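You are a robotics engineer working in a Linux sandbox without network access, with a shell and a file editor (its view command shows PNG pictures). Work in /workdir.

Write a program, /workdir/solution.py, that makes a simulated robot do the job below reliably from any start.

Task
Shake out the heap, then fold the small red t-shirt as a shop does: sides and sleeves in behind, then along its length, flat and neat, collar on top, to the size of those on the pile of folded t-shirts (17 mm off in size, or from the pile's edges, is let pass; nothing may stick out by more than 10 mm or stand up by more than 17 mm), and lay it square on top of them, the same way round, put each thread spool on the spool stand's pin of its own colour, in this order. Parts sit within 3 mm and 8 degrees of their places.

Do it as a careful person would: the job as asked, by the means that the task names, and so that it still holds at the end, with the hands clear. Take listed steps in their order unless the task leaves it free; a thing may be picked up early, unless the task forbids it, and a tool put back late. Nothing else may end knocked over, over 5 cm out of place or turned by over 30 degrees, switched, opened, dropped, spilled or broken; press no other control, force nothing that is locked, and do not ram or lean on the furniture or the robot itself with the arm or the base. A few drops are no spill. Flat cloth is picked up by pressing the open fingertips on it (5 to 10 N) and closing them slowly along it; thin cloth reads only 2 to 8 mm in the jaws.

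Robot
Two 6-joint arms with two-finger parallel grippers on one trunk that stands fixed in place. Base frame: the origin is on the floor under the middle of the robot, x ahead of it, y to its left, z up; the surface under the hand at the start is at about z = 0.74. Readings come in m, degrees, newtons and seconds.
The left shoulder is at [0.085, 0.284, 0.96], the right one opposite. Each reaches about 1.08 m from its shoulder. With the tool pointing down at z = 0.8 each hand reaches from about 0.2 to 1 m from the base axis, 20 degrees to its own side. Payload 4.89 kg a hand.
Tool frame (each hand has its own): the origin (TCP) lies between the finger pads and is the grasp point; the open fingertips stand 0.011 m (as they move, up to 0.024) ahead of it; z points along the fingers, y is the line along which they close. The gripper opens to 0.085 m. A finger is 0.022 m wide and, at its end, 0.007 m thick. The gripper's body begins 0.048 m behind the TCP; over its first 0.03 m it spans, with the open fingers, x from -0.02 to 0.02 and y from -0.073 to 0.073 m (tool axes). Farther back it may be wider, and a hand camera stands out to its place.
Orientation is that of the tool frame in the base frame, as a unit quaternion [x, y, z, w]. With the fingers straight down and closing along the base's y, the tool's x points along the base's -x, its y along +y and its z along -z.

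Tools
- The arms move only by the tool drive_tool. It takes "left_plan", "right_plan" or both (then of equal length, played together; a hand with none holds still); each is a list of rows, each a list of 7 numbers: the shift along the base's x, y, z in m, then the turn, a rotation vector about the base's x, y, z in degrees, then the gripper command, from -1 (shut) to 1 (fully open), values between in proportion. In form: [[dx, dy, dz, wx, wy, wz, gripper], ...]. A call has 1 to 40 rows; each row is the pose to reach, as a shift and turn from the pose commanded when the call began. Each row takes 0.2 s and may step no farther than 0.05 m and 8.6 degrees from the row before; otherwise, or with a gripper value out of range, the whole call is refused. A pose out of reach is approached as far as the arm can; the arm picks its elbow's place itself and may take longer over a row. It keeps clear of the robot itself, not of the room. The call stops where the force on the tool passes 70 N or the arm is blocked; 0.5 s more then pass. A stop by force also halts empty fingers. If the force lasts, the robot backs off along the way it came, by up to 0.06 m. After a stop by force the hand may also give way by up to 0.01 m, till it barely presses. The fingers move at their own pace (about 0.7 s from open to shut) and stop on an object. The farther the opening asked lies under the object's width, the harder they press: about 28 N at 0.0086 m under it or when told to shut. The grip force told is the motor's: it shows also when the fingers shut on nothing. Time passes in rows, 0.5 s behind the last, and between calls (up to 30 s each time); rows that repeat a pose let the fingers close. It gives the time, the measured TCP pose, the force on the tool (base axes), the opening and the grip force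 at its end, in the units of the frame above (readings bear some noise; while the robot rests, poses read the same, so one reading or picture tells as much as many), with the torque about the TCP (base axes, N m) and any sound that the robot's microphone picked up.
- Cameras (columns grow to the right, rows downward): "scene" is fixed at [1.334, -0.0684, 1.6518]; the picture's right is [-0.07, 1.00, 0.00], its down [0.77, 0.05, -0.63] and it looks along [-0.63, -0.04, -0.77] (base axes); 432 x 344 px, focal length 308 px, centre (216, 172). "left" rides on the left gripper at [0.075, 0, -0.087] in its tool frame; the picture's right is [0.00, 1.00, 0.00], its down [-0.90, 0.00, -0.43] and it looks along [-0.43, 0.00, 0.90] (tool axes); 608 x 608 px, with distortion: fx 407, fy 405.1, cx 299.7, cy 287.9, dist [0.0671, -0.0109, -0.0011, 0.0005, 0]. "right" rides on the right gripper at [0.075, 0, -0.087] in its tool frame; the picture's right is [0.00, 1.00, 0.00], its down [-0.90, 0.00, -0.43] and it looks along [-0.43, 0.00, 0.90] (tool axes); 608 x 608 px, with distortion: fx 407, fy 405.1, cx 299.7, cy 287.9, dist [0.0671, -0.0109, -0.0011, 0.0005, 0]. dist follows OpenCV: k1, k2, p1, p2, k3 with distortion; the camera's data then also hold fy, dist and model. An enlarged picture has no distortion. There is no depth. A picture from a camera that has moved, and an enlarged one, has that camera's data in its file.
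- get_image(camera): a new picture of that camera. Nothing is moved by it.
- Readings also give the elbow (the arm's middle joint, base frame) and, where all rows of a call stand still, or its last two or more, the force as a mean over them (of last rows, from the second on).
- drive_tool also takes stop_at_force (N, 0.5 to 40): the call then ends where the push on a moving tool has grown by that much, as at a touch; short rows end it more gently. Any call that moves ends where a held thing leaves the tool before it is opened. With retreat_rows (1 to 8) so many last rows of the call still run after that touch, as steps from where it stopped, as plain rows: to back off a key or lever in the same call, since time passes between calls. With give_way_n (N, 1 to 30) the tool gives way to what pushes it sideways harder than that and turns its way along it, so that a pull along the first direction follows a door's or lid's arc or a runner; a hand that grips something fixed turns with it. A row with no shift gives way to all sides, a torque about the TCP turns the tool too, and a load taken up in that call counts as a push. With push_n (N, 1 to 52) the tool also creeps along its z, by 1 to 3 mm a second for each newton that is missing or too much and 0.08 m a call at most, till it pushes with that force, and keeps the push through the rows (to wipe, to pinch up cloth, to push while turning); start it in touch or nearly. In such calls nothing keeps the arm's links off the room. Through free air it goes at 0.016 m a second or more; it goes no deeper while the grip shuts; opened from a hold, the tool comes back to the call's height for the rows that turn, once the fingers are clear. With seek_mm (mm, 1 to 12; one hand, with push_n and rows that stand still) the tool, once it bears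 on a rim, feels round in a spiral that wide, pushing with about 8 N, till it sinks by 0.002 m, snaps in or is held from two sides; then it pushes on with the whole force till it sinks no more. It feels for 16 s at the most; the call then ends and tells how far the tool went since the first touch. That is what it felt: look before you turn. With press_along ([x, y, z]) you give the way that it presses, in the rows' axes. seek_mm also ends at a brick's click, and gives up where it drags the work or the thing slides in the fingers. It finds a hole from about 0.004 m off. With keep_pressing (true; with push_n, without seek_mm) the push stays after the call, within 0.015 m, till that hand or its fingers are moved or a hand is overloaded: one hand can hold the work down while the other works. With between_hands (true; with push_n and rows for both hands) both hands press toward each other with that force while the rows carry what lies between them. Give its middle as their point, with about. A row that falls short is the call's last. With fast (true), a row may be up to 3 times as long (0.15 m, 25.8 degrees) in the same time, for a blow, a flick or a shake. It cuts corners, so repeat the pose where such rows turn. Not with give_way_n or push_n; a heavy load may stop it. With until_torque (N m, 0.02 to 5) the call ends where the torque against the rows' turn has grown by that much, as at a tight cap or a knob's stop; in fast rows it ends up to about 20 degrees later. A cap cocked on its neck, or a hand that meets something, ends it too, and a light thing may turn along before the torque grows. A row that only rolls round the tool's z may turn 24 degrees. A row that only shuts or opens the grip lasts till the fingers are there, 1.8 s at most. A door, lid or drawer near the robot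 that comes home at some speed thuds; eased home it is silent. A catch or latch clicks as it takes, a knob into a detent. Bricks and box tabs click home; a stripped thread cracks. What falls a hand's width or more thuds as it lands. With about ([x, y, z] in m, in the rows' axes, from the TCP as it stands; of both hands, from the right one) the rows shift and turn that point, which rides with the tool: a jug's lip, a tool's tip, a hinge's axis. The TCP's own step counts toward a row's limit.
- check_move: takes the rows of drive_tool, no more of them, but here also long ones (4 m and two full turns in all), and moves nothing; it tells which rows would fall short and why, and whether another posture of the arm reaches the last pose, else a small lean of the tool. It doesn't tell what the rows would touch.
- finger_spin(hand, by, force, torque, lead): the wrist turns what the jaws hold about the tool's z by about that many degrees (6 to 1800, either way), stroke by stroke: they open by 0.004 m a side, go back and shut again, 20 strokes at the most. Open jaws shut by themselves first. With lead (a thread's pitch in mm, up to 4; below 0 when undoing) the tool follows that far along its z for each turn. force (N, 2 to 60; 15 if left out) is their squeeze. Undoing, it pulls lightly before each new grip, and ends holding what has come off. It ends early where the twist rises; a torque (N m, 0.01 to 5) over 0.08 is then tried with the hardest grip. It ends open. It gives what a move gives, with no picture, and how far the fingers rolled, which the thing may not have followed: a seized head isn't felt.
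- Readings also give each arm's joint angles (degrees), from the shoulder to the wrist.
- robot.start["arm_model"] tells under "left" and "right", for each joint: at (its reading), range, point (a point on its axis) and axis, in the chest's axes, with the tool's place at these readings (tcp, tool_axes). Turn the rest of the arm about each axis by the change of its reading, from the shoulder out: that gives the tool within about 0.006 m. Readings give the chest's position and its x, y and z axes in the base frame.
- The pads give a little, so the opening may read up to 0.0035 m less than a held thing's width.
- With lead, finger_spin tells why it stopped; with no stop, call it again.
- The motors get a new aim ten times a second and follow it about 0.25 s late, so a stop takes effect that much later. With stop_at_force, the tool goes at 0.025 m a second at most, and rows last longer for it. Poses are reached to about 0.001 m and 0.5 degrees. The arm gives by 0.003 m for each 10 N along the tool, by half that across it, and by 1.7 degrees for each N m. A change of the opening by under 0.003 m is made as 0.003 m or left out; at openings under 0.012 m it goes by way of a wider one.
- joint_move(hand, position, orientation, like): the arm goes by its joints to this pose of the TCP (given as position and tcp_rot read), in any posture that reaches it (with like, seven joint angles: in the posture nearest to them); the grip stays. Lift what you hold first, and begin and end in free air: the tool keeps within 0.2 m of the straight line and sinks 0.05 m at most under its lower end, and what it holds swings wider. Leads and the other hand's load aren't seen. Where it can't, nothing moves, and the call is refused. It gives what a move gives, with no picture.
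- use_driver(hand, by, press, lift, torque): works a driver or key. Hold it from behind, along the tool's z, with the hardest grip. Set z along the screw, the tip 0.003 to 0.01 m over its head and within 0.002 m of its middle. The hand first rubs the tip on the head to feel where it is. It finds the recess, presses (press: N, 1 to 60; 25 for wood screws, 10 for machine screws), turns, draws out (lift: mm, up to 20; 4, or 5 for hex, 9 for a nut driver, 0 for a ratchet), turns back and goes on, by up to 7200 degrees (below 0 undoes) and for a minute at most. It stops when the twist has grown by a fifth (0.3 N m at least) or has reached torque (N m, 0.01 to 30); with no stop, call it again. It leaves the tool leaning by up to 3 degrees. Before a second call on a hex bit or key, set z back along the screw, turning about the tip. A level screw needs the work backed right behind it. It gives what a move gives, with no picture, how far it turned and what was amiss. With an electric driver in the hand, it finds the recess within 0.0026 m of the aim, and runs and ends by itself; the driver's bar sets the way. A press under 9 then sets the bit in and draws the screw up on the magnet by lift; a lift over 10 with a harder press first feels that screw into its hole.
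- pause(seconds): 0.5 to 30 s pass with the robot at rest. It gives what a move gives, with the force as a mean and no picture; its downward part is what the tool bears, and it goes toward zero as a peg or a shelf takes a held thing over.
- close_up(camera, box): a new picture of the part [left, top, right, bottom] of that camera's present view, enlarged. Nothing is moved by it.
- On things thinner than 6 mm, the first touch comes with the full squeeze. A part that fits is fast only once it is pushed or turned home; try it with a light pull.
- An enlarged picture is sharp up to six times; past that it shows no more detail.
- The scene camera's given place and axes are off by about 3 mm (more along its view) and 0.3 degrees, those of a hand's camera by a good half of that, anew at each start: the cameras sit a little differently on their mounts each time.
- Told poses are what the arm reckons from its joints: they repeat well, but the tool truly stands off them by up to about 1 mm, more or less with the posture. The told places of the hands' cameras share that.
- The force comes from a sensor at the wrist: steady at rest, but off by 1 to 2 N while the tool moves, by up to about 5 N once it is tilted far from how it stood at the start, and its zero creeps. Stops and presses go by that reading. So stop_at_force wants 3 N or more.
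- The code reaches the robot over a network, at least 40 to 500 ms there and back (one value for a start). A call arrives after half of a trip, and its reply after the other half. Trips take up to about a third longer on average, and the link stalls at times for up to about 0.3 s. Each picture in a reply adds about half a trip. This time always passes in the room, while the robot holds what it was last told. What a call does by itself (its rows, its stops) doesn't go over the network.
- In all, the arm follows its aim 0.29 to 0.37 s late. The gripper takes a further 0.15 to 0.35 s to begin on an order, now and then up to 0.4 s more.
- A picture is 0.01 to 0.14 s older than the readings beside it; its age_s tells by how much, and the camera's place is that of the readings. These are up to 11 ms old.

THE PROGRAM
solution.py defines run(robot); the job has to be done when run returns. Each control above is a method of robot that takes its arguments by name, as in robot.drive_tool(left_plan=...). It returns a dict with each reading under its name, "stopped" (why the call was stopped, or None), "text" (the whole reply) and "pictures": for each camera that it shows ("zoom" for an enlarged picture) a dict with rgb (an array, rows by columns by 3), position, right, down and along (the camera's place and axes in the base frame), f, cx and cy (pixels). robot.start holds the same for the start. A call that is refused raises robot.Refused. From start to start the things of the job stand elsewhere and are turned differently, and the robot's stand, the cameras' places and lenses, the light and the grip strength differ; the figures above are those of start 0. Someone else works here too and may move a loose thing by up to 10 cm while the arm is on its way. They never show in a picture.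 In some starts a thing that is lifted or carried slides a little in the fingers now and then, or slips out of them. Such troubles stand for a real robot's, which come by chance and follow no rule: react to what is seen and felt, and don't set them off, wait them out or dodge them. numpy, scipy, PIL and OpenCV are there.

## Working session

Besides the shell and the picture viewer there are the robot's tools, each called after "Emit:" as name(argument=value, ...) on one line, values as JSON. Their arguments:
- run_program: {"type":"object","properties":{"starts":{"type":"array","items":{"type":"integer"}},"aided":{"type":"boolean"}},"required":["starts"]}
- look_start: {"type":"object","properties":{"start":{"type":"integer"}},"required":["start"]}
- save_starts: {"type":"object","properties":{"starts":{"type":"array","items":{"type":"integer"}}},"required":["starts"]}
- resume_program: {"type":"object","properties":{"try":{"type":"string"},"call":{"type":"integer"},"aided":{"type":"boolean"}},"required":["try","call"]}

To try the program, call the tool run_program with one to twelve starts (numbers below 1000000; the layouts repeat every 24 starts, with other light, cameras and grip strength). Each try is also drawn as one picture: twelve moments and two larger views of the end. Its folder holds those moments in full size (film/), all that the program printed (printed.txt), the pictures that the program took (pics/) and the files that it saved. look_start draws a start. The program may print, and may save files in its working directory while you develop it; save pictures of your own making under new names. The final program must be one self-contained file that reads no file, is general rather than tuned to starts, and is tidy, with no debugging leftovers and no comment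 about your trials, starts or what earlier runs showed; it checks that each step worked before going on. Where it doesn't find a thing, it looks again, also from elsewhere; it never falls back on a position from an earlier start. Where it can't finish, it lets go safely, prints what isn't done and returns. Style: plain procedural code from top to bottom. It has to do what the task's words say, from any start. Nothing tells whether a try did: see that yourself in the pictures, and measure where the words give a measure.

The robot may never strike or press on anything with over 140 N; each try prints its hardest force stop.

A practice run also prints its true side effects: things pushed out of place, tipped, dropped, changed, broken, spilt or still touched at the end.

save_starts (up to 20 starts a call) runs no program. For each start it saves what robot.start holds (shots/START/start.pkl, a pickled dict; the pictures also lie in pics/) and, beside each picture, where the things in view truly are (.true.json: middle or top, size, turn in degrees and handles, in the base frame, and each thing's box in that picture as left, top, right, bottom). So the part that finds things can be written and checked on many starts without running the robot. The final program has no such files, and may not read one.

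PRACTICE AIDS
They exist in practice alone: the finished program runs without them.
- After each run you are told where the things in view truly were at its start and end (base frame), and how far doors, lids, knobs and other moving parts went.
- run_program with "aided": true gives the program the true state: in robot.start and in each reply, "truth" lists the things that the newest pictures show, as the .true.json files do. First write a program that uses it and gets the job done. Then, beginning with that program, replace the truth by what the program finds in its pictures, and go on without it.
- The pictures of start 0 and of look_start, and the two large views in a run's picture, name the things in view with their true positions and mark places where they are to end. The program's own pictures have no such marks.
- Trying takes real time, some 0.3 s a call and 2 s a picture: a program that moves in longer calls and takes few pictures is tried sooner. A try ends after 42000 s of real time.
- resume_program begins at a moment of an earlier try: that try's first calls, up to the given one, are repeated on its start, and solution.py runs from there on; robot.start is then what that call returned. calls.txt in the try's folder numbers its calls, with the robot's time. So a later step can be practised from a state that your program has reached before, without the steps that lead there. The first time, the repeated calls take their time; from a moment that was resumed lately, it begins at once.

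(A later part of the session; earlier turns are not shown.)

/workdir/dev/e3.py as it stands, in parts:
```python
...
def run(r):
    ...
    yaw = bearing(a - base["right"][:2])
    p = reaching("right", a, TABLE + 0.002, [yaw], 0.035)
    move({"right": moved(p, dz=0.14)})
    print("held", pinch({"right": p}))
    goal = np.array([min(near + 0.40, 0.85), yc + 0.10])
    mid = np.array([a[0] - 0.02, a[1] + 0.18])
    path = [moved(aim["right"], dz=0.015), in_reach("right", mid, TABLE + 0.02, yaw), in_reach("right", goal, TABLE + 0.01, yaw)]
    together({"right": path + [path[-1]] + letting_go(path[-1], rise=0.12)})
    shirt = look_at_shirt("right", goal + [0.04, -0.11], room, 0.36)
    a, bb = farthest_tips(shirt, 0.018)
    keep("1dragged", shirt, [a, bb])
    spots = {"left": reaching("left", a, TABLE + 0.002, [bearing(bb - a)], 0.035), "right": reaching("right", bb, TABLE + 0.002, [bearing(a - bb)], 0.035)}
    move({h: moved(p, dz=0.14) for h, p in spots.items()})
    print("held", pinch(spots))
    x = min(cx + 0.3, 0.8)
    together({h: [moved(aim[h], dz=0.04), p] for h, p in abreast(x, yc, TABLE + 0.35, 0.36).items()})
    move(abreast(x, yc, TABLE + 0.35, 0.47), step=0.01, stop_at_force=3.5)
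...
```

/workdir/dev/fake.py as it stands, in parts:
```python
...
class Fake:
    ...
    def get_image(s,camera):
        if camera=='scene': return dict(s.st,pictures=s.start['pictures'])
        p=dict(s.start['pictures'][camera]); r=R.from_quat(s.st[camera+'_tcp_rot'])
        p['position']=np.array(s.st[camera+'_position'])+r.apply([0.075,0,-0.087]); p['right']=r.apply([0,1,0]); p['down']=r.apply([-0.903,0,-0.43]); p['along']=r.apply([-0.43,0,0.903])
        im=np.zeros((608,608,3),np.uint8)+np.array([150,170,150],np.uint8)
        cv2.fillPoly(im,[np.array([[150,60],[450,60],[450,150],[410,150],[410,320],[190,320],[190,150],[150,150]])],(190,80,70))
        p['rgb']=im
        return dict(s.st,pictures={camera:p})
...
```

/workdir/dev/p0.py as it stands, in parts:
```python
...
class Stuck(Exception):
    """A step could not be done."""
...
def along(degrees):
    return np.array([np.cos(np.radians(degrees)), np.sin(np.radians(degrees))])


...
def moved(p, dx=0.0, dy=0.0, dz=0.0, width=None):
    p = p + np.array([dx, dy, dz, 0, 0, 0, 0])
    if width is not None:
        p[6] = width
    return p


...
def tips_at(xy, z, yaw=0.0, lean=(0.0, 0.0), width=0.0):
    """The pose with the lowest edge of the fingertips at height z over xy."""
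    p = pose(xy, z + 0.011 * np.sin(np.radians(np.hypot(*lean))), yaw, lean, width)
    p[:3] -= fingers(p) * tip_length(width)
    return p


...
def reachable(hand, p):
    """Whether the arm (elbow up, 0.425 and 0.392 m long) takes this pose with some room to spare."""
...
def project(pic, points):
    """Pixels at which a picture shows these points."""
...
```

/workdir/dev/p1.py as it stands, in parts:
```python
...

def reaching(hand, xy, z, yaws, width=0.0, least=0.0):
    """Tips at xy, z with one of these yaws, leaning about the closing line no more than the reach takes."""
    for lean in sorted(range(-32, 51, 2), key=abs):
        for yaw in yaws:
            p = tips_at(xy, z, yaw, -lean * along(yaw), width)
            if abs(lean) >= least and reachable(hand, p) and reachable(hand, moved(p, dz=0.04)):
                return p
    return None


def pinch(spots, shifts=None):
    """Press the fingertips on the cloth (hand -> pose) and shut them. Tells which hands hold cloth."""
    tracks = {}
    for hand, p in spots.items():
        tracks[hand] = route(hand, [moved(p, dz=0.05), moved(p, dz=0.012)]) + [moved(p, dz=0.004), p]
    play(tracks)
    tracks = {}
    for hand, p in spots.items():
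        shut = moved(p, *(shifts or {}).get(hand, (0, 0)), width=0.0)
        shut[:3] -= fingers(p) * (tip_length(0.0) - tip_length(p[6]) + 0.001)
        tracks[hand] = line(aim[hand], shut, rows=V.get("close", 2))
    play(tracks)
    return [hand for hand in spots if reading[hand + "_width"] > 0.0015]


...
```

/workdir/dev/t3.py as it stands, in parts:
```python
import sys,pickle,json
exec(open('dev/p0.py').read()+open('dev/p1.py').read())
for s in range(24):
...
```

```bash
cd /workdir; python3 - <<'E'
s=open('dev/p1.py').read()
a=s.index("def reaching("); b=s.index("def pinch(")
s=s[:a]+'''def reaching(hand, xy, z, yaws, width=0.0):
    """Tips at xy, z with one of these yaws or near it, leaning about the closing line as the reach takes."""
    for turn in sorted(range(-90, 91, 10), key=abs):
        for lean in sorted(range(-32, 51, 2), key=abs):
            for yaw in yaws:
                p = tips_at(xy, z, yaw + turn, -lean * along(yaw + turn), width)
                if reachable(hand, p) and reachable(hand, moved(p, dz=0.05)):
                    return p
    raise Stuck("the cloth lies out of the %s hand's reach" % hand)


'''+s[b:]
open('dev/p1.py','w').write(s)
s=open('dev/fake.py').read()
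s=s.replace("""        cv2.fillPoly(im,[np.array([[150,60],[450,60],[450,150],[410,150],[410,320],[190,320],[190,150],[150,150]])],(190,80,70))
""","""        b=[x for x in s.truth if 'board' in x['name']][0]['centre']; near,yc=b[0]-0.225,b[1]-0.39; cx=max(near+0.03,0.36)
        sh=[x for x in s.truth if 'red t-' in x['name']][0]
        s.k=getattr(s,'k',0)+1
        if s.k==1: P=np.array(sh['corners'])[:,:2]
        elif s.k==2: P=np.array([[0,0.02],[0.05,-0.02],[0.1,-0.24],[0,-0.2]])+[min(near+0.4,0.85),yc+0.1]
        else:
            H=np.array([[0.015,0],[0,0.055],[0.035,0.15],[0.1,0.235],[0.17,0.19],[0.16,0.147],[0.38,0.147]]); P=np.vstack([H,H[::-1]*[1,-1]])+[cx-(0.06 if s.k==3 else 0),yc]
            sh['own_corners']=[[cx+.38,yc+.147,.74],[cx+.38,yc-.147,.74],[cx+.1,yc-.235,.74],[cx+.1,yc+.235,.74]]
        sys.path.insert(0,'/workdir/dev'); from cam import project
        cv2.fillPoly(im,[project(p,np.c_[P,np.full(len(P),0.743)]).astype(np.int32)],(190,80,70))
""")
open('dev/fake.py','w').write(s)
E
cat dev/p0.py dev/p1.py dev/harness.py dev/e3.py > solution.py; python3 dev/fake.py 0 1 2 3 4 5 7 8 9 10 13 20 2>&1 | tail -40 | cut -c1-200
```

```text
Traceback (most recent call last):
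  File "/workdir/dev/fake.py", line 53, in <module>
    with contextlib.redirect_stdout(buf): g['run'](f)
                                          ~~~~~~~~^^^
  File "/workdir/solution.py", line 520, in run
    shirt = look_at_shirt("right", room["heap"], room, 0.34)
  File "/workdir/solution.py", line 303, in look_at_shirt
    raise Stuck("the shirt is not to be seen")
Stuck: the shirt is not to be seen
0 ok 98.3 #62 close_up t=98.3 real=0 {'camera': 'scene', 'box': [135, 127, 303, 261]}
1 ok 91.4 #57 close_up t=91.4 real=0 {'camera': 'scene', 'box': [113, 107, 319, 272]}
2 ok 87.7 #54 close_up t=87.7 real=0 {'camera': 'scene', 'box': [126, 137, 287, 266]}
3 ok 97.2 #61 close_up t=97.2 real=0 {'camera': 'scene', 'box': [107, 112, 299, 266]}
4 ok 94.1 #58 close_up t=94.1 real=0 {'camera': 'scene', 'box': [90, 108, 269, 251]}
5 ok 86.2 #53 close_up t=86.2 real=0 {'camera': 'scene', 'box': [133, 136, 310, 277]}
7 ok 90.7 #54 close_up t=90.7 real=0 {'camera': 'scene', 'box': [130, 141, 313, 288]}
8 ok 99.8 #61 close_up t=99.8 real=0 {'camera': 'scene', 'box': [126, 111, 310, 258]}
9 ok 97.3 #58 close_up t=97.3 real=0 {'camera': 'scene', 'box': [119, 123, 309, 275]}
10 ok 93.0 #57 close_up t=93.0 real=0 {'camera': 'scene', 'box': [138, 95, 321, 242]}
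13 ok 96.9 #62 close_up t=96.9 real=0 {'camera': 'scene', 'box': [137, 108, 328, 262]}
20 eck [0.828, -0.748, 0.745] open 0.21 top 0.851 corners [[0.63, -0.732, 0.744], [0.822, -0.85, 0.748], [0.849, -0.764, 0.742], [0.644, -0.677, 0.743]]
```

```bash
cd /workdir; sed -i 's/room\["heap"\], room, 0.34/room["heap"], room, 0.40/; s/\[0.04, -0.11\], room, 0.36/[0.04, -0.11], room, 0.40/' dev/e3.py; cat dev/p0.py dev/p1.py dev/harness.py dev/e3.py > solution.py; python3 dev/fake.py 20 3 2>&1 | tail -4 | cut -c1-200
```

```text
20 ok 96.8 #57 close_up t=96.8 real=0 {'camera': 'scene', 'box': [118, 149, 302, 296]}
3 ok 97.4 #61 close_up t=97.4 real=0 {'camera': 'scene', 'box': [107, 112, 299, 266]}
```

Emit:
run_program(starts=[0,1,2,3,4,5,7,8,9,10,13,20], aided=true)

```text
start 0: the program ran to its end; ended at 128 s after 60 calls; force stops 0; side effects: none; picture: runs/006_start0/film.png
truly, at the start (base frame, m): small red t-shirt middle [0.994, -0.391, 0.772], its own corners (two of the hem, then the upper outer ends) [[0.917, -0.371, 0.741], [0.988, -0.386, 0.741], [1.011, -0.5, 0.741], [0.964, -0.301, 0.741]], the middle of its top edge [1.067, -0.438, 0.745], 21% lying open; red thread spool middle [0.55, 0.305, 0.767], turned 8.0 degrees; orange thread spool middle [0.67, 0.172, 0.752], turned 2.0 degrees; yellow thread spool middle [0.623, 0.346, 0.767], turned 90.0 degrees; green thread spool middle [0.582, 0.228, 0.767], turned 85.0 degrees; blue thread spool middle [0.568, 0.346, 0.767], turned 90.0 degrees; purple thread spool middle [0.677, 0.346, 0.767], turned 90.0 degrees; black thread spool middle [0.623, 0.29, 0.767], turned 90.0 degrees; grey sewing board middle [0.705, 0.29, 0.744], turned -90.0 degrees; spool stand middle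 [0.797, 0.29, 0.77], turned -90.0 degrees
truly, at the end (base frame, m): small red t-shirt middle [0.682, -0.099, 0.75], its own corners (two of the hem, then the upper outer ends) [[0.87, 0.033, 0.748], [0.899, -0.161, 0.766], [0.568, -0.16, 0.767], [0.595, -0.046, 0.751]], the middle of its top edge [0.539, -0.117, 0.742], 52% lying open; red thread spool middle [0.55, 0.305, 0.767], turned 8.0 degrees; orange thread spool middle [0.67, 0.172, 0.752], turned 2.0 degrees; yellow thread spool middle [0.623, 0.346, 0.767], turned 90.0 degrees; green thread spool middle [0.582, 0.228, 0.767], turned 85.0 degrees; blue thread spool middle [0.568, 0.346, 0.767], turned 90.0 degrees; purple thread spool middle [0.677, 0.346, 0.767], turned 90.0 degrees; black thread spool middle [0.623, 0.29, 0.767], turned 90.0 degrees; grey sewing board middle [0.705, 0.29, 0.744], turned -90.0 degrees
117, 0.742] open 0.55 top 0.782 corners [[0.52, -0.175, 0.757], [0.896, -0.228, 0.754], [0.874, 0.061, 0.742], [0.522, -0.02, 0.755]]
#44 drive_tool t=98.7 real=1 rows=2 r[0.7041, -0.1161, 1.1958] w=0.0853 F=[-0.8, -0.1, 0.8] 
#45 get_image t=None real=1 {'camera': 'right'}
   TRUTH own [[0.874, 0.061, 0.742], [0.9, -0.206, 0.758], [0.566, -0.159, 0.768], [0.595, -0.046, 0.751]] neck [0.539, -0.117, 0.742] open 0.55 top 0.782 corners [[0.52, -0.175, 0.757], [0.896, -0.228, 0.754], [0.874, 0.061, 0.742], [0.522, -0.02, 0.755]]
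#46 drive_tool t=102.6 real=3 rows=12 l[0.8579, 0.0484, 0.8644] w=0.0304 F=[0.0, -0.1, 0.2] r[0.8843, -0.1939, 0.8639] w=0.0296 F=[-1.0, -0.7, 0.5] 
#47 drive_tool t=104.5 real=9 rows=5 l[0.8581, 0.0488, 0.7659] w=0.0304 F=[-0.6, -0.2, 3.4] r[0.8847, -0.1941, 0.7677] w=0.0299 F=[-0.5, 0.2, 6.2] 
#48 drive_tool t=107.0 real=31 rows=1 l[0.8582, 0.0366, 0.7667] w=0.0021 F=[-0.1, -0.4, 2.0] r[0.8844, -0.1817, 0.7682] w=0.0021 F=[-0.3, -1.3, 4.5] 
held ['left', 'right']
#49 drive_tool t=109.0 real=27 rows=6 l[0.858, 0.007, 0.7824] w=0.0021 F=[-0.8, -0.3, -0.2] 
#50 close_up t=None real=3 {'camera': 'scene', 'box': [135, 127, 303, 261]}
#51 drive_tool t=113.0 real=43 rows=7 l[0.8576, 0.1562, 0.8809] w=0.0239 F=[0.4, -0.5, -0.1] 
#52 drive_tool t=115.1 real=27 rows=6 r[0.8843, -0.1518, 0.7811] w=0.0021 F=[-1.4, 0.2, 0.1] 
#53 close_up t=None real=4 {'camera': 'scene', 'box': [135, 127, 303, 261]}
#54 drive_tool t=118.0 real=21 rows=7 r[0.8845, -0.302, 0.8813] w=0.0239 F=[-0.6, -1.1, 0.2] 
#55 drive_tool t=121.9 real=3 rows=11 l[0.4504, 0.3195, 1.0504] w=0.0853 F=[-0.1, -0.2, -0.4] 
#56 drive_tool t=125.3 real=2 rows=8 r[0.7291, -0.1137, 1.142] w=0.0853 F=[-0.7, -0.1, -0.2] 
#57 get_image t=None real=1 {'camera': 'right'}
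   TRUTH own [[0.87, 0.033, 0.748], [0.899, -0.161, 0.766], [0.568, -0.16, 0.767], [0.595, -0.046, 0.751]] neck [0.539, -0.117, 0.742] open 0.52 top 0.782 corners [[0.522, -0.02, 0.755], [0.522, -0.177, 0.758], [0.902, -0.193, 0.743], [0.891, 0.018, 0.753]]
#58 drive_tool t=127.0 real=1 rows=2 r[0.7062, -0.1185, 1.1961] w=0.0853 F=[-0.6, -0.3, 0.5] 
#59 get_image t=None real=1 {'camera': 'right'}
   TRUTH own [[0.87, 0.033, 0.748], [0.899, -0.161, 0.766], [0.568, -0.16, 0.767], [0.595, -0.046, 0.751]] neck [0.539, -0.117, 0.742] open 0.52 top 0.782 corners [[0.522, -0.02, 0.755], [0.522, -0.177, 0.758], [0.902, -0.193, 0.743], [0.891, 0.018, 0.753]]
#60 close_up t=None real=1 {'camera': 'scene', 'box': [135, 127, 303, 261]}

start 1: the program ran to its end; ended at 129 s after 61 calls; force stops 1, the hardest at 100 N; side effects: none; picture: runs/006_start1/film.png
truly, at the start (base frame, m): small red t-shirt middle [0.898, -0.492, 0.772], its own corners (two of the hem, then the upper outer ends) [[0.82, -0.473, 0.741], [0.892, -0.487, 0.741], [0.916, -0.601, 0.741], [0.867, -0.402, 0.741]], the middle of its top edge [0.971, -0.538, 0.745], 21% lying open; red thread spool middle [0.468, 0.19, 0.767], turned 90.0 degrees; orange thread spool middle [0.621, 0.071, 0.758], turned -118.0 degrees; yellow thread spool middle [0.495, 0.262, 0.767], turned -133.0 degrees; green thread spool middle [0.449, 0.131, 0.767], turned 104.0 degrees; blue thread spool middle [0.445, 0.26, 0.767], turned -49.0 degrees; purple thread spool middle [0.577, 0.246, 0.767], turned 90.0 degrees; black thread spool middle [0.512, 0.16, 0.767], turned 68.0 degrees; spool stand middle [0.697, 0.19, 0.77], turned -90.0 degrees; grey sewing board middle [0.605, 0.19, 0.744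], turned -90.0 degrees; folded t-shirt middle [0.537, -0.536, 0.771], turned -103.0 degrees; folded t-shirt middle [0.547, -0.537, 0.75], turned -105.0 degrees
truly, at the end (base frame, m): small red t-shirt middle [0.603, -0.197, 0.75], its own corners (two of the hem, then the upper outer ends) [[0.779, -0.128, 0.765], [0.781, -0.297, 0.761], [0.5, -0.224, 0.759], [0.496, -0.163, 0.751]], the middle of its top edge [0.419, -0.199, 0.742], 49% lying open; red thread spool middle [0.468, 0.19, 0.767], turned 90.0 degrees; orange thread spool middle [0.621, 0.071, 0.758], turned -118.0 degrees; yellow thread spool middle [0.495, 0.262, 0.767], turned -133.0 degrees; green thread spool middle [0.449, 0.131, 0.767], turned 104.0 degrees; blue thread spool middle [0.445, 0.26, 0.767], turned -49.0 degrees; purple thread spool middle [0.577, 0.246, 0.767], turned 90.0 degrees; black thread spool middle [0.512, 0.16, 0.767], turned 68.0 degrees; grey sewing board middle [0.605, 0.19, 0.744], turned -90.0 degrees; spool stand middle [0.697, 0.19, 0.77], turned -90.0 degrees
163, 0.751]] neck [0.419, -0.199, 0.742] open 0.55 top 0.787 corners [[0.412, -0.268, 0.745], [0.791, -0.347, 0.742], [0.791, -0.044, 0.747], [0.441, -0.106, 0.762]]
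#47 drive_tool t=103.0 real=2 rows=11 l[0.7675, -0.0623, 0.8646] w=0.0239 F=[0.0, 0.2, 0.0] r[0.7652, -0.3268, 0.8647] w=0.0244 F=[-0.4, 0.1, -0.1] stops so far: 1, the hardest at 100 N
#48 drive_tool t=105.0 real=9 rows=5 l[0.7678, -0.0618, 0.767] w=0.0239 F=[0.8, 0.8, 4.1] r[0.7658, -0.3269, 0.7674] w=0.0244 F=[-2.5, 0.3, 7.8] stops so far: 1, the hardest at 100 N
#49 drive_tool t=107.0 real=28 rows=1 l[0.7672, -0.0713, 0.768] w=0.0032 F=[-0.2, -0.1, 4.2] r[0.7654, -0.3183, 0.7681] w=0.0032 F=[-0.6, -1.7, 5.3] stops so far: 1, the hardest at 100 N
held ['left', 'right']
#50 drive_tool t=109.2 real=37 rows=6 l[0.7674, -0.1288, 0.7822] w=0.0028 F=[0.2, 0.1, 0.9] stops so far: 1, the hardest at 100 N
#51 close_up t=None real=7 {'camera': 'scene', 'box': [113, 107, 319, 272]}
#52 drive_tool t=113.5 real=55 rows=7 l[0.7676, 0.0213, 0.8824] w=0.0239 F=[0.2, -0.1, 0.8] stops so far: 1, the hardest at 100 N
#53 drive_tool t=115.8 real=26 rows=6 r[0.7651, -0.2598, 0.7818] w=0.0032 F=[-0.3, 0.0, 0.5] stops so far: 1, the hardest at 100 N
#54 close_up t=None real=5 {'camera': 'scene', 'box': [113, 107, 319, 272]}
#55 drive_tool t=119.4 real=20 rows=7 r[0.7656, -0.4102, 0.8822] w=0.0239 F=[-0.3, 0.1, -0.5] stops so far: 1, the hardest at 100 N
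#56 drive_tool t=123.3 real=3 rows=10 l[0.4512, 0.25, 1.051] w=0.0853 F=[0.3, -0.3, 0.6] stops so far: 1, the hardest at 100 N
#57 drive_tool t=126.0 real=2 rows=8 r[0.654, -0.2, 1.1392] w=0.0853 F=[-0.1, -0.7, -0.2] stops so far: 1, the hardest at 100 N
#58 get_image t=None real=1 {'camera': 'right'}
   TRUTH own [[0.779, -0.128, 0.765], [0.781, -0.297, 0.761], [0.5, -0.224, 0.759], [0.496, -0.163, 0.751]] neck [0.419, -0.199, 0.742] open 0.49 top 0.788 corners [[0.441, -0.106, 0.762], [0.418, -0.274, 0.751], [0.803, -0.281, 0.754], [0.815, -0.117, 0.745]]
#59 drive_tool t=128.1 real=1 rows=2 r[0.6634, -0.1999, 1.1889] w=0.0853 F=[0.0, -0.1, -0.3] stops so far: 1, the hardest at 100 N
#60 get_image t=None real=1 {'camera': 'right'}
   TRUTH own [[0.779, -0.128, 0.765], [0.781, -0.297, 0.761], [0.5, -0.224, 0.759], [0.496, -0.163, 0.751]] neck [0.419, -0.199, 0.742] open 0.49 top 0.788 corners [[0.441, -0.106, 0.762], [0.418, -0.274, 0.751], [0.803, -0.281, 0.754], [0.815, -0.117, 0.745]]
#61 close_up t=None real=1 {'camera': 'scene', 'box': [113, 107, 319, 272]}

start 2: the program ran to its end; ended at 96 s after 60 calls; force stops 0; side effects: none; picture: runs/006_start2/film.png
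truly, at the start (base frame, m): small red t-shirt middle [0.798, -0.351, 0.772], its own corners (two of the hem, then the upper outer ends) [[0.724, -0.322, 0.741], [0.794, -0.345, 0.741], [0.803, -0.461, 0.741], [0.78, -0.258, 0.741]], the middle of its top edge [0.866, -0.406, 0.745], 20% lying open; red thread spool middle [0.346, 0.407, 0.767], turned -92.0 degrees; orange thread spool middle [0.477, 0.334, 0.767], turned 90.0 degrees; yellow thread spool middle [0.423, 0.446, 0.767], turned 90.0 degrees; green thread spool middle [0.311, 0.328, 0.752], turned -89.0 degrees; blue thread spool middle [0.345, 0.495, 0.752], turned 12.0 degrees; purple thread spool middle [0.477, 0.446, 0.767], turned 90.0 degrees; black thread spool middle [0.455, 0.378, 0.767], turned 111.0 degrees; spool stand middle [0.597, 0.39, 0.77], turned -90.0 degrees; grey sewing board middle [0.505, 0.39, 0.744], turned -90.0 degrees
truly, at the end (base frame, m): small red t-shirt middle [0.552, 0.039, 0.748], its own corners (two of the hem, then the upper outer ends) [[0.738, 0.152, 0.742], [0.751, -0.095, 0.753], [0.453, -0.072, 0.767], [0.495, 0.177, 0.741]], the middle of its top edge [0.374, 0.032, 0.742], 71% lying open; red thread spool middle [0.346, 0.407, 0.767], turned -92.0 degrees; orange thread spool middle [0.477, 0.334, 0.767], turned 90.0 degrees; yellow thread spool middle [0.423, 0.446, 0.767], turned 90.0 degrees; green thread spool middle [0.311, 0.328, 0.752], turned -89.0 degrees; blue thread spool middle [0.345, 0.495, 0.752], turned 12.0 degrees; purple thread spool middle [0.477, 0.446, 0.767], turned 90.0 degrees; black thread spool middle [0.455, 0.378, 0.767], turned 111.0 degrees; grey sewing board middle [0.505, 0.39, 0.744], turned -90.0 degrees; spool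 stand middle [0.597, 0.39, 0.77], turned -90.0 degrees
, 0.756]]
#46 drive_tool t=76.7 real=1 rows=2 r[0.603, 0.0177, 1.1906] w=0.0852 F=[0.5, 0.2, -0.8] stops so far: 1
#47 get_image t=None real=1 {'camera': 'right'}
   TRUTH own [[0.738, 0.153, 0.742], [0.738, -0.139, 0.742], [0.45, -0.167, 0.741], [0.495, 0.177, 0.741]] neck [0.374, 0.032, 0.742] open 0.84 top 0.771 corners [[0.406, 0.184, 0.747], [0.398, -0.15, 0.756], [0.749, -0.14, 0.742], [0.742, 0.166, 0.756]]
#48 drive_tool t=81.2 real=3 rows=14 l[0.4574, -0.1444, 0.8648] w=0.0305 F=[-0.1, -0.1, 0.3] r[0.722, -0.1205, 0.8653] w=0.0245 F=[0.3, 0.1, 0.2] stops so far: 1
#49 drive_tool t=82.9 real=11 rows=5 l[0.4576, -0.1452, 0.7676] w=0.0305 F=[-0.7, 0.2, 5.7] r[0.7226, -0.1203, 0.7674] w=0.0247 F=[-0.5, 0.0, 5.9] stops so far: 1
#50 drive_tool t=84.4 real=26 rows=1 l[0.4575, -0.132, 0.7682] w=0.0053 F=[-1.0, 0.2, 3.3] r[0.7226, -0.1106, 0.7676] w=0.0019 F=[-0.4, -0.5, 3.5] stops so far: 1
held ['right', 'left']
#51 drive_tool t=87.1 real=45 rows=6 l[0.4576, -0.0421, 0.7821] w=0.0053 F=[0.1, -0.4, 0.5] r[0.7223, -0.0639, 0.7821] w=0.0019 F=[0.1, 0.2, 0.4] stops so far: 1
#52 close_up t=None real=1 {'camera': 'scene', 'box': [126, 137, 287, 266]}
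#53 drive_tool t=88.9 real=19 rows=3 l[0.458, -0.0417, 0.8517] w=0.0240 F=[-0.1, -0.1, -0.9] r[0.7221, -0.0639, 0.8515] w=0.0240 F=[0.5, 0.3, -0.4] stops so far: 1
#54 drive_tool t=90.5 real=4 rows=5 l[0.457, 0.1088, 0.9514] w=0.0240 F=[-0.4, -0.4, 0.3] r[0.7221, -0.2146, 0.9519] w=0.0240 F=[0.6, 0.1, -0.4] stops so far: 1
#55 drive_tool t=92.8 real=2 rows=8 l[0.4494, 0.4208, 1.0501] w=0.0852 F=[-0.6, -0.5, -1.1] stops so far: 1
#56 drive_tool t=94.8 real=2 rows=7 r[0.6044, -0.0005, 1.1391] w=0.0852 F=[1.0, -0.2, -1.2] stops so far: 1
#57 get_image t=None real=1 {'camera': 'right'}
   TRUTH own [[0.738, 0.152, 0.742], [0.751, -0.095, 0.753], [0.453, -0.072, 0.767], [0.495, 0.177, 0.741]] neck [0.374, 0.032, 0.742] open 0.71 top 0.784 corners [[0.378, -0.08, 0.746], [0.751, -0.114, 0.753], [0.743, 0.165, 0.756], [0.406, 0.184, 0.747]]
#58 drive_tool t=96.0 real=1 rows=2 r[0.5964, 0.0346, 1.192] w=0.0852 F=[0.6, -0.2, -0.5] stops so far: 1
#59 get_image t=None real=1 {'camera': 'right'}
   TRUTH own [[0.738, 0.152, 0.742], [0.751, -0.095, 0.753], [0.453, -0.072, 0.767], [0.495, 0.177, 0.741]] neck [0.374, 0.032, 0.742] open 0.71 top 0.784 corners [[0.378, -0.08, 0.746], [0.751, -0.114, 0.753], [0.743, 0.165, 0.756], [0.406, 0.184, 0.747]]
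#60 close_up t=None real=0 {'camera': 'scene', 'box': [126, 137, 287, 266]}

start 3: the program ran to its end; ended at 124 s after 69 calls; force stops 0; side effects: none; picture: runs/006_start3/film.png
truly, at the start (base frame, m): small red t-shirt middle [1.033, -0.452, 0.772], its own corners (two of the hem, then the upper outer ends) [[0.956, -0.433, 0.741], [1.027, -0.447, 0.741], [1.051, -0.561, 0.741], [1.003, -0.362, 0.741]], the middle of its top edge [1.106, -0.498, 0.745], 20% lying open; red thread spool middle [0.618, 0.34, 0.767], turned 90.0 degrees; orange thread spool middle [0.7, 0.211, 0.758], turned -24.0 degrees; yellow thread spool middle [0.687, 0.417, 0.767], turned -72.0 degrees; green thread spool middle [0.578, 0.25, 0.758], turned -122.0 degrees; blue thread spool middle [0.618, 0.396, 0.767], turned 90.0 degrees; purple thread spool middle [0.727, 0.396, 0.767], turned 90.0 degrees; black thread spool middle [0.673, 0.34, 0.767], turned 90.0 degrees; grey sewing board middle [0.755, 0.34, 0.744], turned -90.0 degrees; spool stand middle [0.847, 0.34, 0.77], turned -90.0 degrees; folded t-shirt middle [0.771, -0.403, 0.771], turned -81.0 degrees; folded t-shirt middle [0.782, -0.391, 0.75], turned -83.0 degrees
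truly, at the end (base frame, m): small red t-shirt middle [0.731, -0.052, 0.751], its own corners (two of the hem, then the upper outer ends) [[0.939, 0.008, 0.766], [0.91, -0.104, 0.761], [0.644, -0.14, 0.752], [0.644, -0.048, 0.763]], the middle of its top edge [0.601, -0.063, 0.742], 52% lying open; red thread spool middle [0.618, 0.34, 0.767], turned 90.0 degrees; orange thread spool middle [0.7, 0.211, 0.758], turned -24.0 degrees; yellow thread spool middle [0.687, 0.417, 0.767], turned -72.0 degrees; green thread spool middle [0.578, 0.25, 0.758], turned -122.0 degrees; blue thread spool middle [0.618, 0.396, 0.767], turned 90.0 degrees; purple thread spool middle [0.727, 0.396, 0.767], turned 90.0 degrees; black thread spool middle [0.673, 0.34, 0.767], turned 90.0 degrees; grey sewing board middle [0.755, 0.34, 0.744], turned -90.0 degrees
 left hand out of reach, approached as far as the arm can: row 4 (row 4: joint 3 at its end (1 is at the shoulder); short by 0.009 m and 0.0 degrees)
#55 close_up t=None real=2 {'camera': 'scene', 'box': [107, 112, 299, 266]}
#56 drive_tool t=108.6 real=16 rows=7 l[0.9101, 0.0209, 0.8072] w=0.0240 F=[-0.4, 0.1, 0.7] left hand out of reach, approached as far as the arm can: row 1 (row 1: joint 3 at its end (1 is at the shoulder); short by 0.035 m and 0.0 degrees)
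#57 drive_tool t=110.7 real=20 rows=6 r[0.8984, -0.1023, 0.7825] w=0.0025 F=[-0.1, -0.4, 0.5] 
#58 close_up t=None real=2 {'camera': 'scene', 'box': [107, 112, 299, 266]}
#59 drive_tool t=113.5 real=19 rows=7 r[0.8981, -0.2533, 0.8826] w=0.0245 F=[-0.2, -0.3, 0.0] 
#60 drive_tool t=117.4 real=3 rows=14 l[0.4503, 0.3692, 1.0497] w=0.0853 F=[0.6, 0.2, 0.2] 
#61 drive_tool t=119.8 real=2 rows=8 r[0.7412, -0.0841, 1.1489] w=0.0853 F=[-0.1, -0.7, -0.4] 
#62 get_image t=None real=1 {'camera': 'right'}
   TRUTH own [[0.939, 0.008, 0.766], [0.91, -0.104, 0.761], [0.644, -0.14, 0.752], [0.644, -0.048, 0.763]] neck [0.601, -0.063, 0.742] open 0.52 top 0.794 corners [[0.594, 0.042, 0.762], [0.559, -0.145, 0.748], [0.939, -0.13, 0.745], [0.947, 0.055, 0.743]]
#63 drive_tool t=121.2 real=1 rows=2 r[0.7324, -0.0953, 1.2017] w=0.0853 F=[-0.2, -0.2, -0.1] 
#64 get_image t=None real=1 {'camera': 'right'}
   TRUTH own [[0.939, 0.008, 0.766], [0.91, -0.104, 0.761], [0.644, -0.14, 0.752], [0.644, -0.048, 0.763]] neck [0.601, -0.063, 0.742] open 0.52 top 0.794 corners [[0.594, 0.042, 0.762], [0.559, -0.145, 0.748], [0.939, -0.13, 0.745], [0.947, 0.055, 0.743]]
#65 drive_tool t=122.4 real=1 rows=1 r[0.7276, -0.0958, 1.2114] w=0.0853 F=[-0.5, -0.2, 0.3] 
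#66 get_image t=None real=1 {'camera': 'right'}
   TRUTH own [[0.939, 0.008, 0.766], [0.91, -0.104, 0.761], [0.644, -0.14, 0.752], [0.644, -0.048, 0.763]] neck [0.601, -0.063, 0.742] open 0.52 top 0.794 corners [[0.594, 0.042, 0.762], [0.559, -0.145, 0.748], [0.939, -0.13, 0.745], [0.947, 0.055, 0.743]]
#67 drive_tool t=123.5 real=1 rows=1 r[0.7267, -0.0952, 1.2117] w=0.0853 F=[-0.2, -0.9, -0.1] 
#68 get_image t=None real=1 {'camera': 'right'}
   TRUTH own [[0.939, 0.008, 0.766], [0.91, -0.104, 0.761], [0.644, -0.14, 0.752], [0.644, -0.048, 0.763]] neck [0.601, -0.063, 0.742] open 0.52 top 0.794 corners [[0.594, 0.042, 0.762], [0.559, -0.145, 0.748], [0.939, -0.13, 0.745], [0.947, 0.055, 0.743]]
#69 close_up t=None real=1 {'camera': 'scene', 'box': [107, 112, 299, 266]}

start 4: the program ran to its end; ended at 126 s after 60 calls; force stops 0; side effects: none; picture: runs/006_start4/film.png
truly, at the start (base frame, m): small red t-shirt middle [0.877, -0.44, 0.772], its own corners (two of the hem, then the upper outer ends) [[0.798, -0.43, 0.741], [0.871, -0.436, 0.741], [0.907, -0.547, 0.741], [0.837, -0.354, 0.741]], the middle of its top edge [0.955, -0.478, 0.745], 21% lying open; red thread spool middle [0.449, 0.214, 0.767], turned 82.0 degrees; orange thread spool middle [0.523, 0.13, 0.758], turned 138.0 degrees; yellow thread spool middle [0.523, 0.361, 0.752], turned -173.0 degrees; green thread spool middle [0.448, 0.169, 0.767], turned 11.0 degrees; blue thread spool middle [0.489, 0.345, 0.752], turned 171.0 degrees; purple thread spool middle [0.577, 0.296, 0.767], turned 90.0 degrees; black thread spool middle [0.507, 0.205, 0.767], turned 9.0 degrees; grey sewing board middle [0.605, 0.24, 0.744], turned -90.0 degrees; spool stand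 middle [0.697, 0.24, 0.77], turned -90.0 degrees; folded t-shirt middle [0.559, -0.503, 0.771], turned -100.0 degrees; folded t-shirt middle [0.569, -0.506, 0.75], turned -102.0 degrees
truly, at the end (base frame, m): small red t-shirt middle [0.585, -0.136, 0.752], its own corners (two of the hem, then the upper outer ends) [[0.795, -0.09, 0.77], [0.767, -0.199, 0.759], [0.5, -0.202, 0.758], [0.517, -0.07, 0.75]], the middle of its top edge [0.424, -0.146, 0.742], 48% lying open; red thread spool middle [0.449, 0.214, 0.767], turned 82.0 degrees; orange thread spool middle [0.523, 0.13, 0.758], turned 138.0 degrees; yellow thread spool middle [0.523, 0.361, 0.752], turned -173.0 degrees; green thread spool middle [0.448, 0.169, 0.767], turned 11.0 degrees; blue thread spool middle [0.489, 0.345, 0.752], turned 171.0 degrees; purple thread spool middle [0.577, 0.296, 0.767], turned 90.0 degrees; black thread spool middle [0.507, 0.205, 0.767], turned 9.0 degrees; grey sewing board middle [0.605, 0.24, 0.744], turned -90.0 degrees; spool stand middle [0.697, 0.24, 0.77], turned -90.0 degrees
[0.424, -0.146, 0.742] open 0.54 top 0.799 corners [[0.418, -0.224, 0.771], [0.766, -0.301, 0.742], [0.784, 0.012, 0.746], [0.441, -0.044, 0.765]]
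#44 drive_tool t=97.4 real=1 rows=2 r[0.6606, -0.1499, 1.1888] w=0.0851 F=[0.1, -0.1, -0.4] 
#45 get_image t=None real=1 {'camera': 'right'}
   TRUTH own [[0.784, 0.012, 0.746], [0.766, -0.301, 0.742], [0.498, -0.201, 0.756], [0.517, -0.07, 0.75]] neck [0.424, -0.146, 0.742] open 0.54 top 0.799 corners [[0.418, -0.224, 0.771], [0.766, -0.301, 0.742], [0.784, 0.012, 0.746], [0.441, -0.044, 0.765]]
#46 drive_tool t=101.8 real=3 rows=11 l[0.7689, 0.0007, 0.8648] w=0.0303 F=[-0.5, 0.8, -0.3] r[0.7504, -0.2888, 0.8642] w=0.0296 F=[0.2, -0.2, 0.0] 
#47 drive_tool t=103.7 real=10 rows=5 l[0.7693, 0.0006, 0.766] w=0.0303 F=[-0.2, 0.5, 1.8] r[0.751, -0.2886, 0.7662] w=0.0296 F=[0.4, -0.4, 2.4] 
#48 drive_tool t=105.7 real=24 rows=2 l[0.7674, -0.0116, 0.7662] w=0.0022 F=[0.4, 2.3, 4.3] r[0.7498, -0.277, 0.7664] w=0.0022 F=[0.6, -1.6, 5.3] 
held ['left', 'right']
#49 drive_tool t=108.7 real=35 rows=6 l[0.7674, -0.0884, 0.7795] w=0.0022 F=[0.0, 0.9, 0.3] 
#50 close_up t=None real=3 {'camera': 'scene', 'box': [90, 108, 269, 251]}
#51 drive_tool t=111.5 real=23 rows=7 l[0.7679, 0.0617, 0.8821] w=0.0244 F=[-0.2, 0.8, -0.3] 
#52 drive_tool t=114.5 real=27 rows=6 r[0.75, -0.2018, 0.7797] w=0.0022 F=[0.1, -0.2, 0.3] 
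#53 close_up t=None real=3 {'camera': 'scene', 'box': [90, 108, 269, 251]}
#54 drive_tool t=117.3 real=14 rows=7 r[0.7496, -0.352, 0.8819] w=0.0237 F=[0.0, -0.4, -0.1] 
#55 drive_tool t=120.3 real=2 rows=10 l[0.4495, 0.2698, 1.0499] w=0.0847 F=[-0.2, 0.3, -0.7] 
#56 drive_tool t=122.8 real=1 rows=8 r[0.6537, -0.1499, 1.1391] w=0.0847 F=[0.3, 0.1, 0.1] 
#57 get_image t=None real=1 {'camera': 'right'}
   TRUTH own [[0.795, -0.09, 0.77], [0.767, -0.199, 0.759], [0.5, -0.202, 0.758], [0.517, -0.07, 0.75]] neck [0.424, -0.146, 0.742] open 0.48 top 0.799 corners [[0.417, -0.223, 0.772], [0.792, -0.232, 0.747], [0.798, -0.053, 0.752], [0.441, -0.045, 0.766]]
#58 drive_tool t=124.7 real=1 rows=2 r[0.6632, -0.1452, 1.1898] w=0.0847 F=[-0.1, 0.3, -0.1] 
#59 get_image t=None real=1 {'camera': 'right'}
   TRUTH own [[0.795, -0.09, 0.77], [0.767, -0.199, 0.759], [0.5, -0.202, 0.758], [0.517, -0.07, 0.75]] neck [0.424, -0.146, 0.742] open 0.48 top 0.799 corners [[0.417, -0.223, 0.772], [0.792, -0.232, 0.747], [0.798, -0.053, 0.752], [0.441, -0.045, 0.766]]
#60 close_up t=None real=1 {'camera': 'scene', 'box': [90, 108, 269, 251]}

start 5: the program ran to its end; ended at 103 s after 57 calls; force stops 0; side effects: none; picture: runs/006_start5/film.png
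truly, at the start (base frame, m): small red t-shirt middle [0.797, -0.331, 0.772], its own corners (two of the hem, then the upper outer ends) [[0.72, -0.311, 0.741], [0.791, -0.326, 0.741], [0.814, -0.44, 0.741], [0.767, -0.241, 0.741]], the middle of its top edge [0.87, -0.378, 0.745], 21% lying open; red thread spool middle [0.341, 0.349, 0.767], turned 38.0 degrees; orange thread spool middle [0.475, 0.268, 0.752], turned -11.0 degrees; yellow thread spool middle [0.423, 0.446, 0.767], turned 90.0 degrees; green thread spool middle [0.316, 0.28, 0.752], turned 130.0 degrees; blue thread spool middle [0.345, 0.465, 0.767], turned -18.0 degrees; purple thread spool middle [0.477, 0.446, 0.767], turned 90.0 degrees; black thread spool middle [0.423, 0.39, 0.767], turned 90.0 degrees; spool stand middle [0.597, 0.39, 0.77], turned -90.0 degrees; grey sewing board middle [0.505, 0.39, 0.744], turned -90.0 degrees; folded t-shirt middle [0.52, -0.34, 0.771], turned -81.0 degrees; folded t-shirt middle [0.531, -0.329, 0.75], turned -84.0 degrees
truly, at the end (base frame, m): small red t-shirt middle [0.555, 0.036, 0.749], its own corners (two of the hem, then the upper outer ends) [[0.752, 0.159, 0.747], [0.755, -0.083, 0.758], [0.439, -0.044, 0.756], [0.489, 0.18, 0.741]], the middle of its top edge [0.398, 0.012, 0.742], 65% lying open; red thread spool middle [0.341, 0.349, 0.767], turned 38.0 degrees; orange thread spool middle [0.475, 0.268, 0.752], turned -11.0 degrees; yellow thread spool middle [0.423, 0.446, 0.767], turned 90.0 degrees; green thread spool middle [0.316, 0.28, 0.752], turned 130.0 degrees; blue thread spool middle [0.345, 0.465, 0.767], turned -18.0 degrees; purple thread spool middle [0.477, 0.446, 0.767], turned 90.0 degrees; black thread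 spool middle [0.423, 0.39, 0.767], turned 90.0 degrees; grey sewing board middle [0.505, 0.39, 0.744], turned -90.0 degrees; spool stand middle [0.597, 0.39, 0.77], turned -90.0 degrees
, 0.18, 0.741]] neck [0.405, 0.007, 0.745] open 0.81 top 0.784 corners [[0.403, 0.162, 0.753], [0.43, -0.185, 0.759], [0.759, -0.144, 0.75], [0.763, 0.151, 0.748]]
#43 drive_tool t=82.7 real=1 rows=2 r[0.6172, 0.004, 1.1896] w=0.0853 F=[0.0, 0.5, -0.2] 
#44 get_image t=None real=1 {'camera': 'right'}
   TRUTH own [[0.751, 0.159, 0.747], [0.759, -0.139, 0.742], [0.444, -0.19, 0.745], [0.488, 0.18, 0.741]] neck [0.405, 0.007, 0.745] open 0.81 top 0.784 corners [[0.403, 0.162, 0.753], [0.43, -0.185, 0.759], [0.759, -0.144, 0.75], [0.763, 0.151, 0.748]]
#45 drive_tool t=86.6 real=3 rows=14 l[0.4509, -0.1675, 0.8642] w=0.0299 F=[0.0, 0.2, 0.2] r[0.7436, -0.1245, 0.8644] w=0.0244 F=[0.2, 0.6, 0.2] 
#46 drive_tool t=88.4 real=14 rows=5 l[0.4523, -0.1682, 0.7671] w=0.0299 F=[-0.5, 0.2, 5.5] r[0.7432, -0.1243, 0.7676] w=0.0244 F=[-1.0, -0.4, 9.0] 
#47 drive_tool t=90.3 real=37 rows=2 l[0.4527, -0.1556, 0.768] w=0.0049 F=[-0.8, -1.2, 4.6] r[0.7436, -0.1158, 0.7681] w=0.0023 F=[0.1, 0.9, 6.8] 
held ['right', 'left']
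#48 drive_tool t=92.3 real=36 rows=6 l[0.4519, -0.0104, 0.7825] w=0.0049 F=[-0.3, -0.3, 0.4] r[0.7429, -0.0508, 0.7815] w=0.0023 F=[-0.3, -0.1, 0.2] 
#49 close_up t=None real=3 {'camera': 'scene', 'box': [133, 136, 310, 277]}
#50 drive_tool t=94.5 real=31 rows=3 l[0.4519, -0.0104, 0.8514] w=0.0235 F=[-0.3, 0.1, -0.2] r[0.7427, -0.0508, 0.8513] w=0.0244 F=[-0.2, 0.5, 0.2] 
#51 drive_tool t=96.3 real=4 rows=5 l[0.4525, 0.1394, 0.952] w=0.0235 F=[-0.2, -0.4, -0.3] r[0.7429, -0.2008, 0.9508] w=0.0244 F=[0.3, 0.4, -0.4] 
#52 drive_tool t=98.5 real=2 rows=7 l[0.4499, 0.4208, 1.0501] w=0.0853 F=[-0.3, -0.1, 0.3] 
#53 drive_tool t=100.7 real=2 rows=7 r[0.6038, -0.0002, 1.1384] w=0.0853 F=[0.0, 0.2, -0.3] 
#54 get_image t=None real=1 {'camera': 'right'}
   TRUTH own [[0.752, 0.159, 0.747], [0.755, -0.083, 0.758], [0.439, -0.044, 0.756], [0.489, 0.18, 0.741]] neck [0.398, 0.012, 0.742] open 0.65 top 0.785 corners [[0.374, -0.06, 0.766], [0.741, -0.108, 0.748], [0.763, 0.15, 0.747], [0.412, 0.171, 0.75]]
#55 drive_tool t=102.2 real=1 rows=2 r[0.6024, 0.0379, 1.1907] w=0.0853 F=[-0.2, 0.6, 0.2] 
#56 get_image t=None real=1 {'camera': 'right'}
   TRUTH own [[0.752, 0.159, 0.747], [0.755, -0.083, 0.758], [0.439, -0.044, 0.756], [0.489, 0.18, 0.741]] neck [0.398, 0.012, 0.742] open 0.65 top 0.785 corners [[0.374, -0.06, 0.766], [0.741, -0.108, 0.748], [0.763, 0.15, 0.747], [0.412, 0.171, 0.75]]
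#57 close_up t=None real=0 {'camera': 'scene', 'box': [133, 136, 310, 277]}

start 7: the program ran to its end; ended at 123 s after 56 calls; force stops 0; side effects: none; picture: runs/006_start7/film.png
truly, at the start (base frame, m): small red t-shirt middle [0.772, -0.478, 0.772], its own corners (two of the hem, then the upper outer ends) [[0.693, -0.472, 0.741], [0.766, -0.474, 0.741], [0.808, -0.583, 0.741], [0.728, -0.395, 0.741]], the middle of its top edge [0.852, -0.512, 0.745], 21% lying open; red thread spool middle [0.385, 0.273, 0.767], turned -91.0 degrees; orange thread spool middle [0.554, 0.161, 0.758], turned -13.0 degrees; yellow thread spool middle [0.423, 0.346, 0.767], turned 90.0 degrees; green thread spool middle [0.377, 0.17, 0.752], turned -173.0 degrees; blue thread spool middle [0.346, 0.346, 0.767], turned -46.0 degrees; purple thread spool middle [0.477, 0.405, 0.752], turned 3.0 degrees; black thread spool middle [0.439, 0.275, 0.767], turned 169.0 degrees; spool stand middle [0.597, 0.29, 0.77], turned -90.0 degrees; grey sewing board middle [0.505, 0.29, 0.744], turned -90.0 degrees
truly, at the end (base frame, m): small red t-shirt middle [0.535, -0.095, 0.751], its own corners (two of the hem, then the upper outer ends) [[0.753, -0.02, 0.752], [0.745, -0.16, 0.768], [0.432, -0.134, 0.77], [0.399, -0.066, 0.766]], the middle of its top edge [0.408, -0.112, 0.742], 45% lying open; red thread spool middle [0.385, 0.273, 0.767], turned -91.0 degrees; orange thread spool middle [0.554, 0.161, 0.758], turned -13.0 degrees; yellow thread spool middle [0.423, 0.346, 0.767], turned 90.0 degrees; green thread spool middle [0.377, 0.17, 0.752], turned -173.0 degrees; blue thread spool middle [0.346, 0.346, 0.767], turned -46.0 degrees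; purple thread spool middle [0.477, 0.405, 0.752], turned 3.0 degrees; black thread spool middle [0.439, 0.275, 0.767], turned 169.0 degrees; grey sewing board middle [0.505, 0.29, 0.744], turned -90.0 degrees; spool stand middle [0.597, 0.29, 0.77], turned -90.0 degrees
413, -0.112, 0.749] open 0.66 top 0.787 corners [[0.373, -0.012, 0.757], [0.412, -0.306, 0.756], [0.748, -0.25, 0.755], [0.754, -0.008, 0.749]]
#42 drive_tool t=102.0 real=1 rows=2 r[0.6188, -0.1632, 1.1885] w=0.0853 F=[0.1, -0.1, 0.1] 
#43 get_image t=None real=1 {'camera': 'right'}
   TRUTH own [[0.752, -0.02, 0.752], [0.745, -0.253, 0.746], [0.429, -0.311, 0.743], [0.399, -0.066, 0.766]] neck [0.413, -0.112, 0.749] open 0.66 top 0.787 corners [[0.373, -0.012, 0.757], [0.412, -0.306, 0.756], [0.748, -0.25, 0.755], [0.754, -0.008, 0.749]]
#44 drive_tool t=106.3 real=3 rows=15 l[0.436, -0.288, 0.8637] w=0.0295 F=[-0.7, -0.1, -0.1] r[0.7275, -0.2341, 0.8641] w=0.0235 F=[-0.1, 0.6, 0.0] 
#45 drive_tool t=108.1 real=7 rows=5 l[0.4366, -0.2886, 0.7663] w=0.0295 F=[-1.0, 0.5, 5.3] r[0.7281, -0.2339, 0.7659] w=0.0240 F=[-0.4, 0.4, 4.4] 
#46 drive_tool t=110.4 real=26 rows=4 l[0.4366, -0.2773, 0.7672] w=0.0045 F=[-1.1, -1.8, 4.7] r[0.7286, -0.2251, 0.7666] w=0.0015 F=[-0.1, -1.0, 3.2] 
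held ['left']
#47 drive_tool t=112.4 real=21 rows=6 l[0.4366, -0.1041, 0.7819] w=0.0040 F=[-0.6, -0.7, 0.7] r[0.7283, -0.157, 0.7815] w=0.0015 F=[-0.1, 0.6, 0.4] 
#48 close_up t=None real=2 {'camera': 'scene', 'box': [130, 141, 313, 288]}
#49 drive_tool t=114.7 real=16 rows=3 l[0.4364, -0.1044, 0.8517] w=0.0240 F=[-0.6, -0.6, -0.5] r[0.7283, -0.1569, 0.8519] w=0.0235 F=[-0.2, 0.0, 0.3] 
#50 drive_tool t=116.5 real=3 rows=5 l[0.436, 0.0451, 0.9512] w=0.0240 F=[-0.7, -0.8, 0.0] r[0.7279, -0.3069, 0.9516] w=0.0235 F=[-0.4, 0.1, -0.1] 
#51 drive_tool t=118.9 real=1 rows=7 l[0.4504, 0.3205, 1.05] w=0.0853 F=[-0.5, -0.8, 0.2] 
#52 drive_tool t=121.1 real=1 rows=7 r[0.6044, -0.0997, 1.1386] w=0.0853 F=[0.6, -0.1, 0.6] 
#53 get_image t=None real=1 {'camera': 'right'}
   TRUTH own [[0.753, -0.02, 0.752], [0.745, -0.16, 0.768], [0.432, -0.134, 0.77], [0.399, -0.066, 0.766]] neck [0.408, -0.112, 0.742] open 0.45 top 0.785 corners [[0.373, -0.012, 0.757], [0.371, -0.183, 0.769], [0.764, -0.176, 0.745], [0.754, -0.009, 0.749]]
#54 drive_tool t=122.7 real=1 rows=2 r[0.6139, -0.0992, 1.1885] w=0.0853 F=[0.1, 0.0, 0.3] 
#55 get_image t=None real=1 {'camera': 'right'}
   TRUTH own [[0.753, -0.02, 0.752], [0.745, -0.16, 0.768], [0.432, -0.134, 0.77], [0.399, -0.066, 0.766]] neck [0.408, -0.112, 0.742] open 0.45 top 0.785 corners [[0.373, -0.012, 0.757], [0.371, -0.183, 0.769], [0.764, -0.176, 0.745], [0.754, -0.009, 0.749]]
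#56 close_up t=None real=1 {'camera': 'scene', 'box': [130, 141, 313, 288]}

start 8: the program ran to its end; ended at 160 s after 67 calls; force stops 0; side effects: none; picture: runs/006_start8/film.png
truly, at the start (base frame, m): small red t-shirt middle [1.026, -0.41, 0.772], its own corners (two of the hem, then the upper outer ends) [[0.951, -0.437, 0.741], [1.019, -0.409, 0.741], [1.101, -0.491, 0.741], [0.952, -0.351, 0.741]], the middle of its top edge [1.113, -0.409, 0.745], 20% lying open; red thread spool middle [0.546, 0.28, 0.767], turned 31.0 degrees; orange thread spool middle [0.682, 0.164, 0.758], turned -25.0 degrees; yellow thread spool middle [0.632, 0.368, 0.767], turned -9.0 degrees; green thread spool middle [0.541, 0.213, 0.767], turned 66.0 degrees; blue thread spool middle [0.564, 0.333, 0.767], turned 93.0 degrees; purple thread spool middle [0.677, 0.346, 0.767], turned 90.0 degrees; black thread spool middle [0.622, 0.269, 0.767], turned 128.0 degrees; grey sewing board middle [0.705, 0.29, 0.744], turned -90.0 degrees; spool stand middle [0.797, 0.29, 0.77], turned -90.0 degrees; folded t-shirt middle [0.666, -0.422, 0.771], turned -107.0 degrees; folded t-shirt middle [0.675, -0.421, 0.75], turned -109.0 degrees
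truly, at the end (base frame, m): small red t-shirt middle [0.686, -0.092, 0.751], its own corners (two of the hem, then the upper outer ends) [[0.861, -0.029, 0.746], [0.873, -0.149, 0.758], [0.59, -0.124, 0.78], [0.566, -0.069, 0.772]], the middle of its top edge [0.53, -0.104, 0.742], 48% lying open; red thread spool middle [0.546, 0.28, 0.767], turned 31.0 degrees; orange thread spool middle [0.682, 0.164, 0.758], turned -25.0 degrees; yellow thread spool middle [0.632, 0.368, 0.767], turned -9.0 degrees; green thread spool middle [0.541, 0.213, 0.767], turned 66.0 degrees; blue thread spool middle [0.564, 0.333, 0.767], turned 93.0 degrees; purple thread spool middle [0.677, 0.346, 0.767], turned 90.0 degrees; black thread spool middle [0.622, 0.269, 0.767], turned 128.0 degrees; grey sewing board middle [0.705, 0.29, 0.744], turned -90.0 degrees
8] w=0.0028 F=[-0.2, -1.8, 3.0] 
held ['right']
#52 drive_tool t=135.1 real=17 rows=6 l[0.863, -0.0402, 0.7813] w=0.0007 F=[-0.2, 0.3, 0.4] 
#53 close_up t=None real=3 {'camera': 'scene', 'box': [126, 111, 310, 258]}
#54 drive_tool t=137.6 real=14 rows=7 l[0.8632, -0.0402, 0.7808] w=0.0234 F=[-0.5, 0.5, 0.6] left hand out of reach, approached as far as the arm can: row 1 (row 1: joint 3 at its end (1 is at the shoulder); short by 0.005 m and 0.0 degrees)
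#55 drive_tool t=139.8 real=14 rows=6 r[0.853, -0.1478, 0.7917] w=0.0028 F=[-1.5, -16.0, 18.9] 
#56 close_up t=None real=3 {'camera': 'scene', 'box': [126, 111, 310, 258]}
#57 drive_tool t=143.3 real=16 rows=7 r[0.8494, -0.2946, 0.8823] w=0.0241 F=[0.1, 0.2, -0.4] 
#58 drive_tool t=148.2 real=11 rows=14 l[0.4501, 0.3201, 1.0509] w=0.0851 F=[0.0, 0.8, 0.5] 
#59 drive_tool t=151.7 real=2 rows=8 r[0.7297, -0.1137, 1.1415] w=0.0851 F=[-0.5, -0.2, 0.5] 
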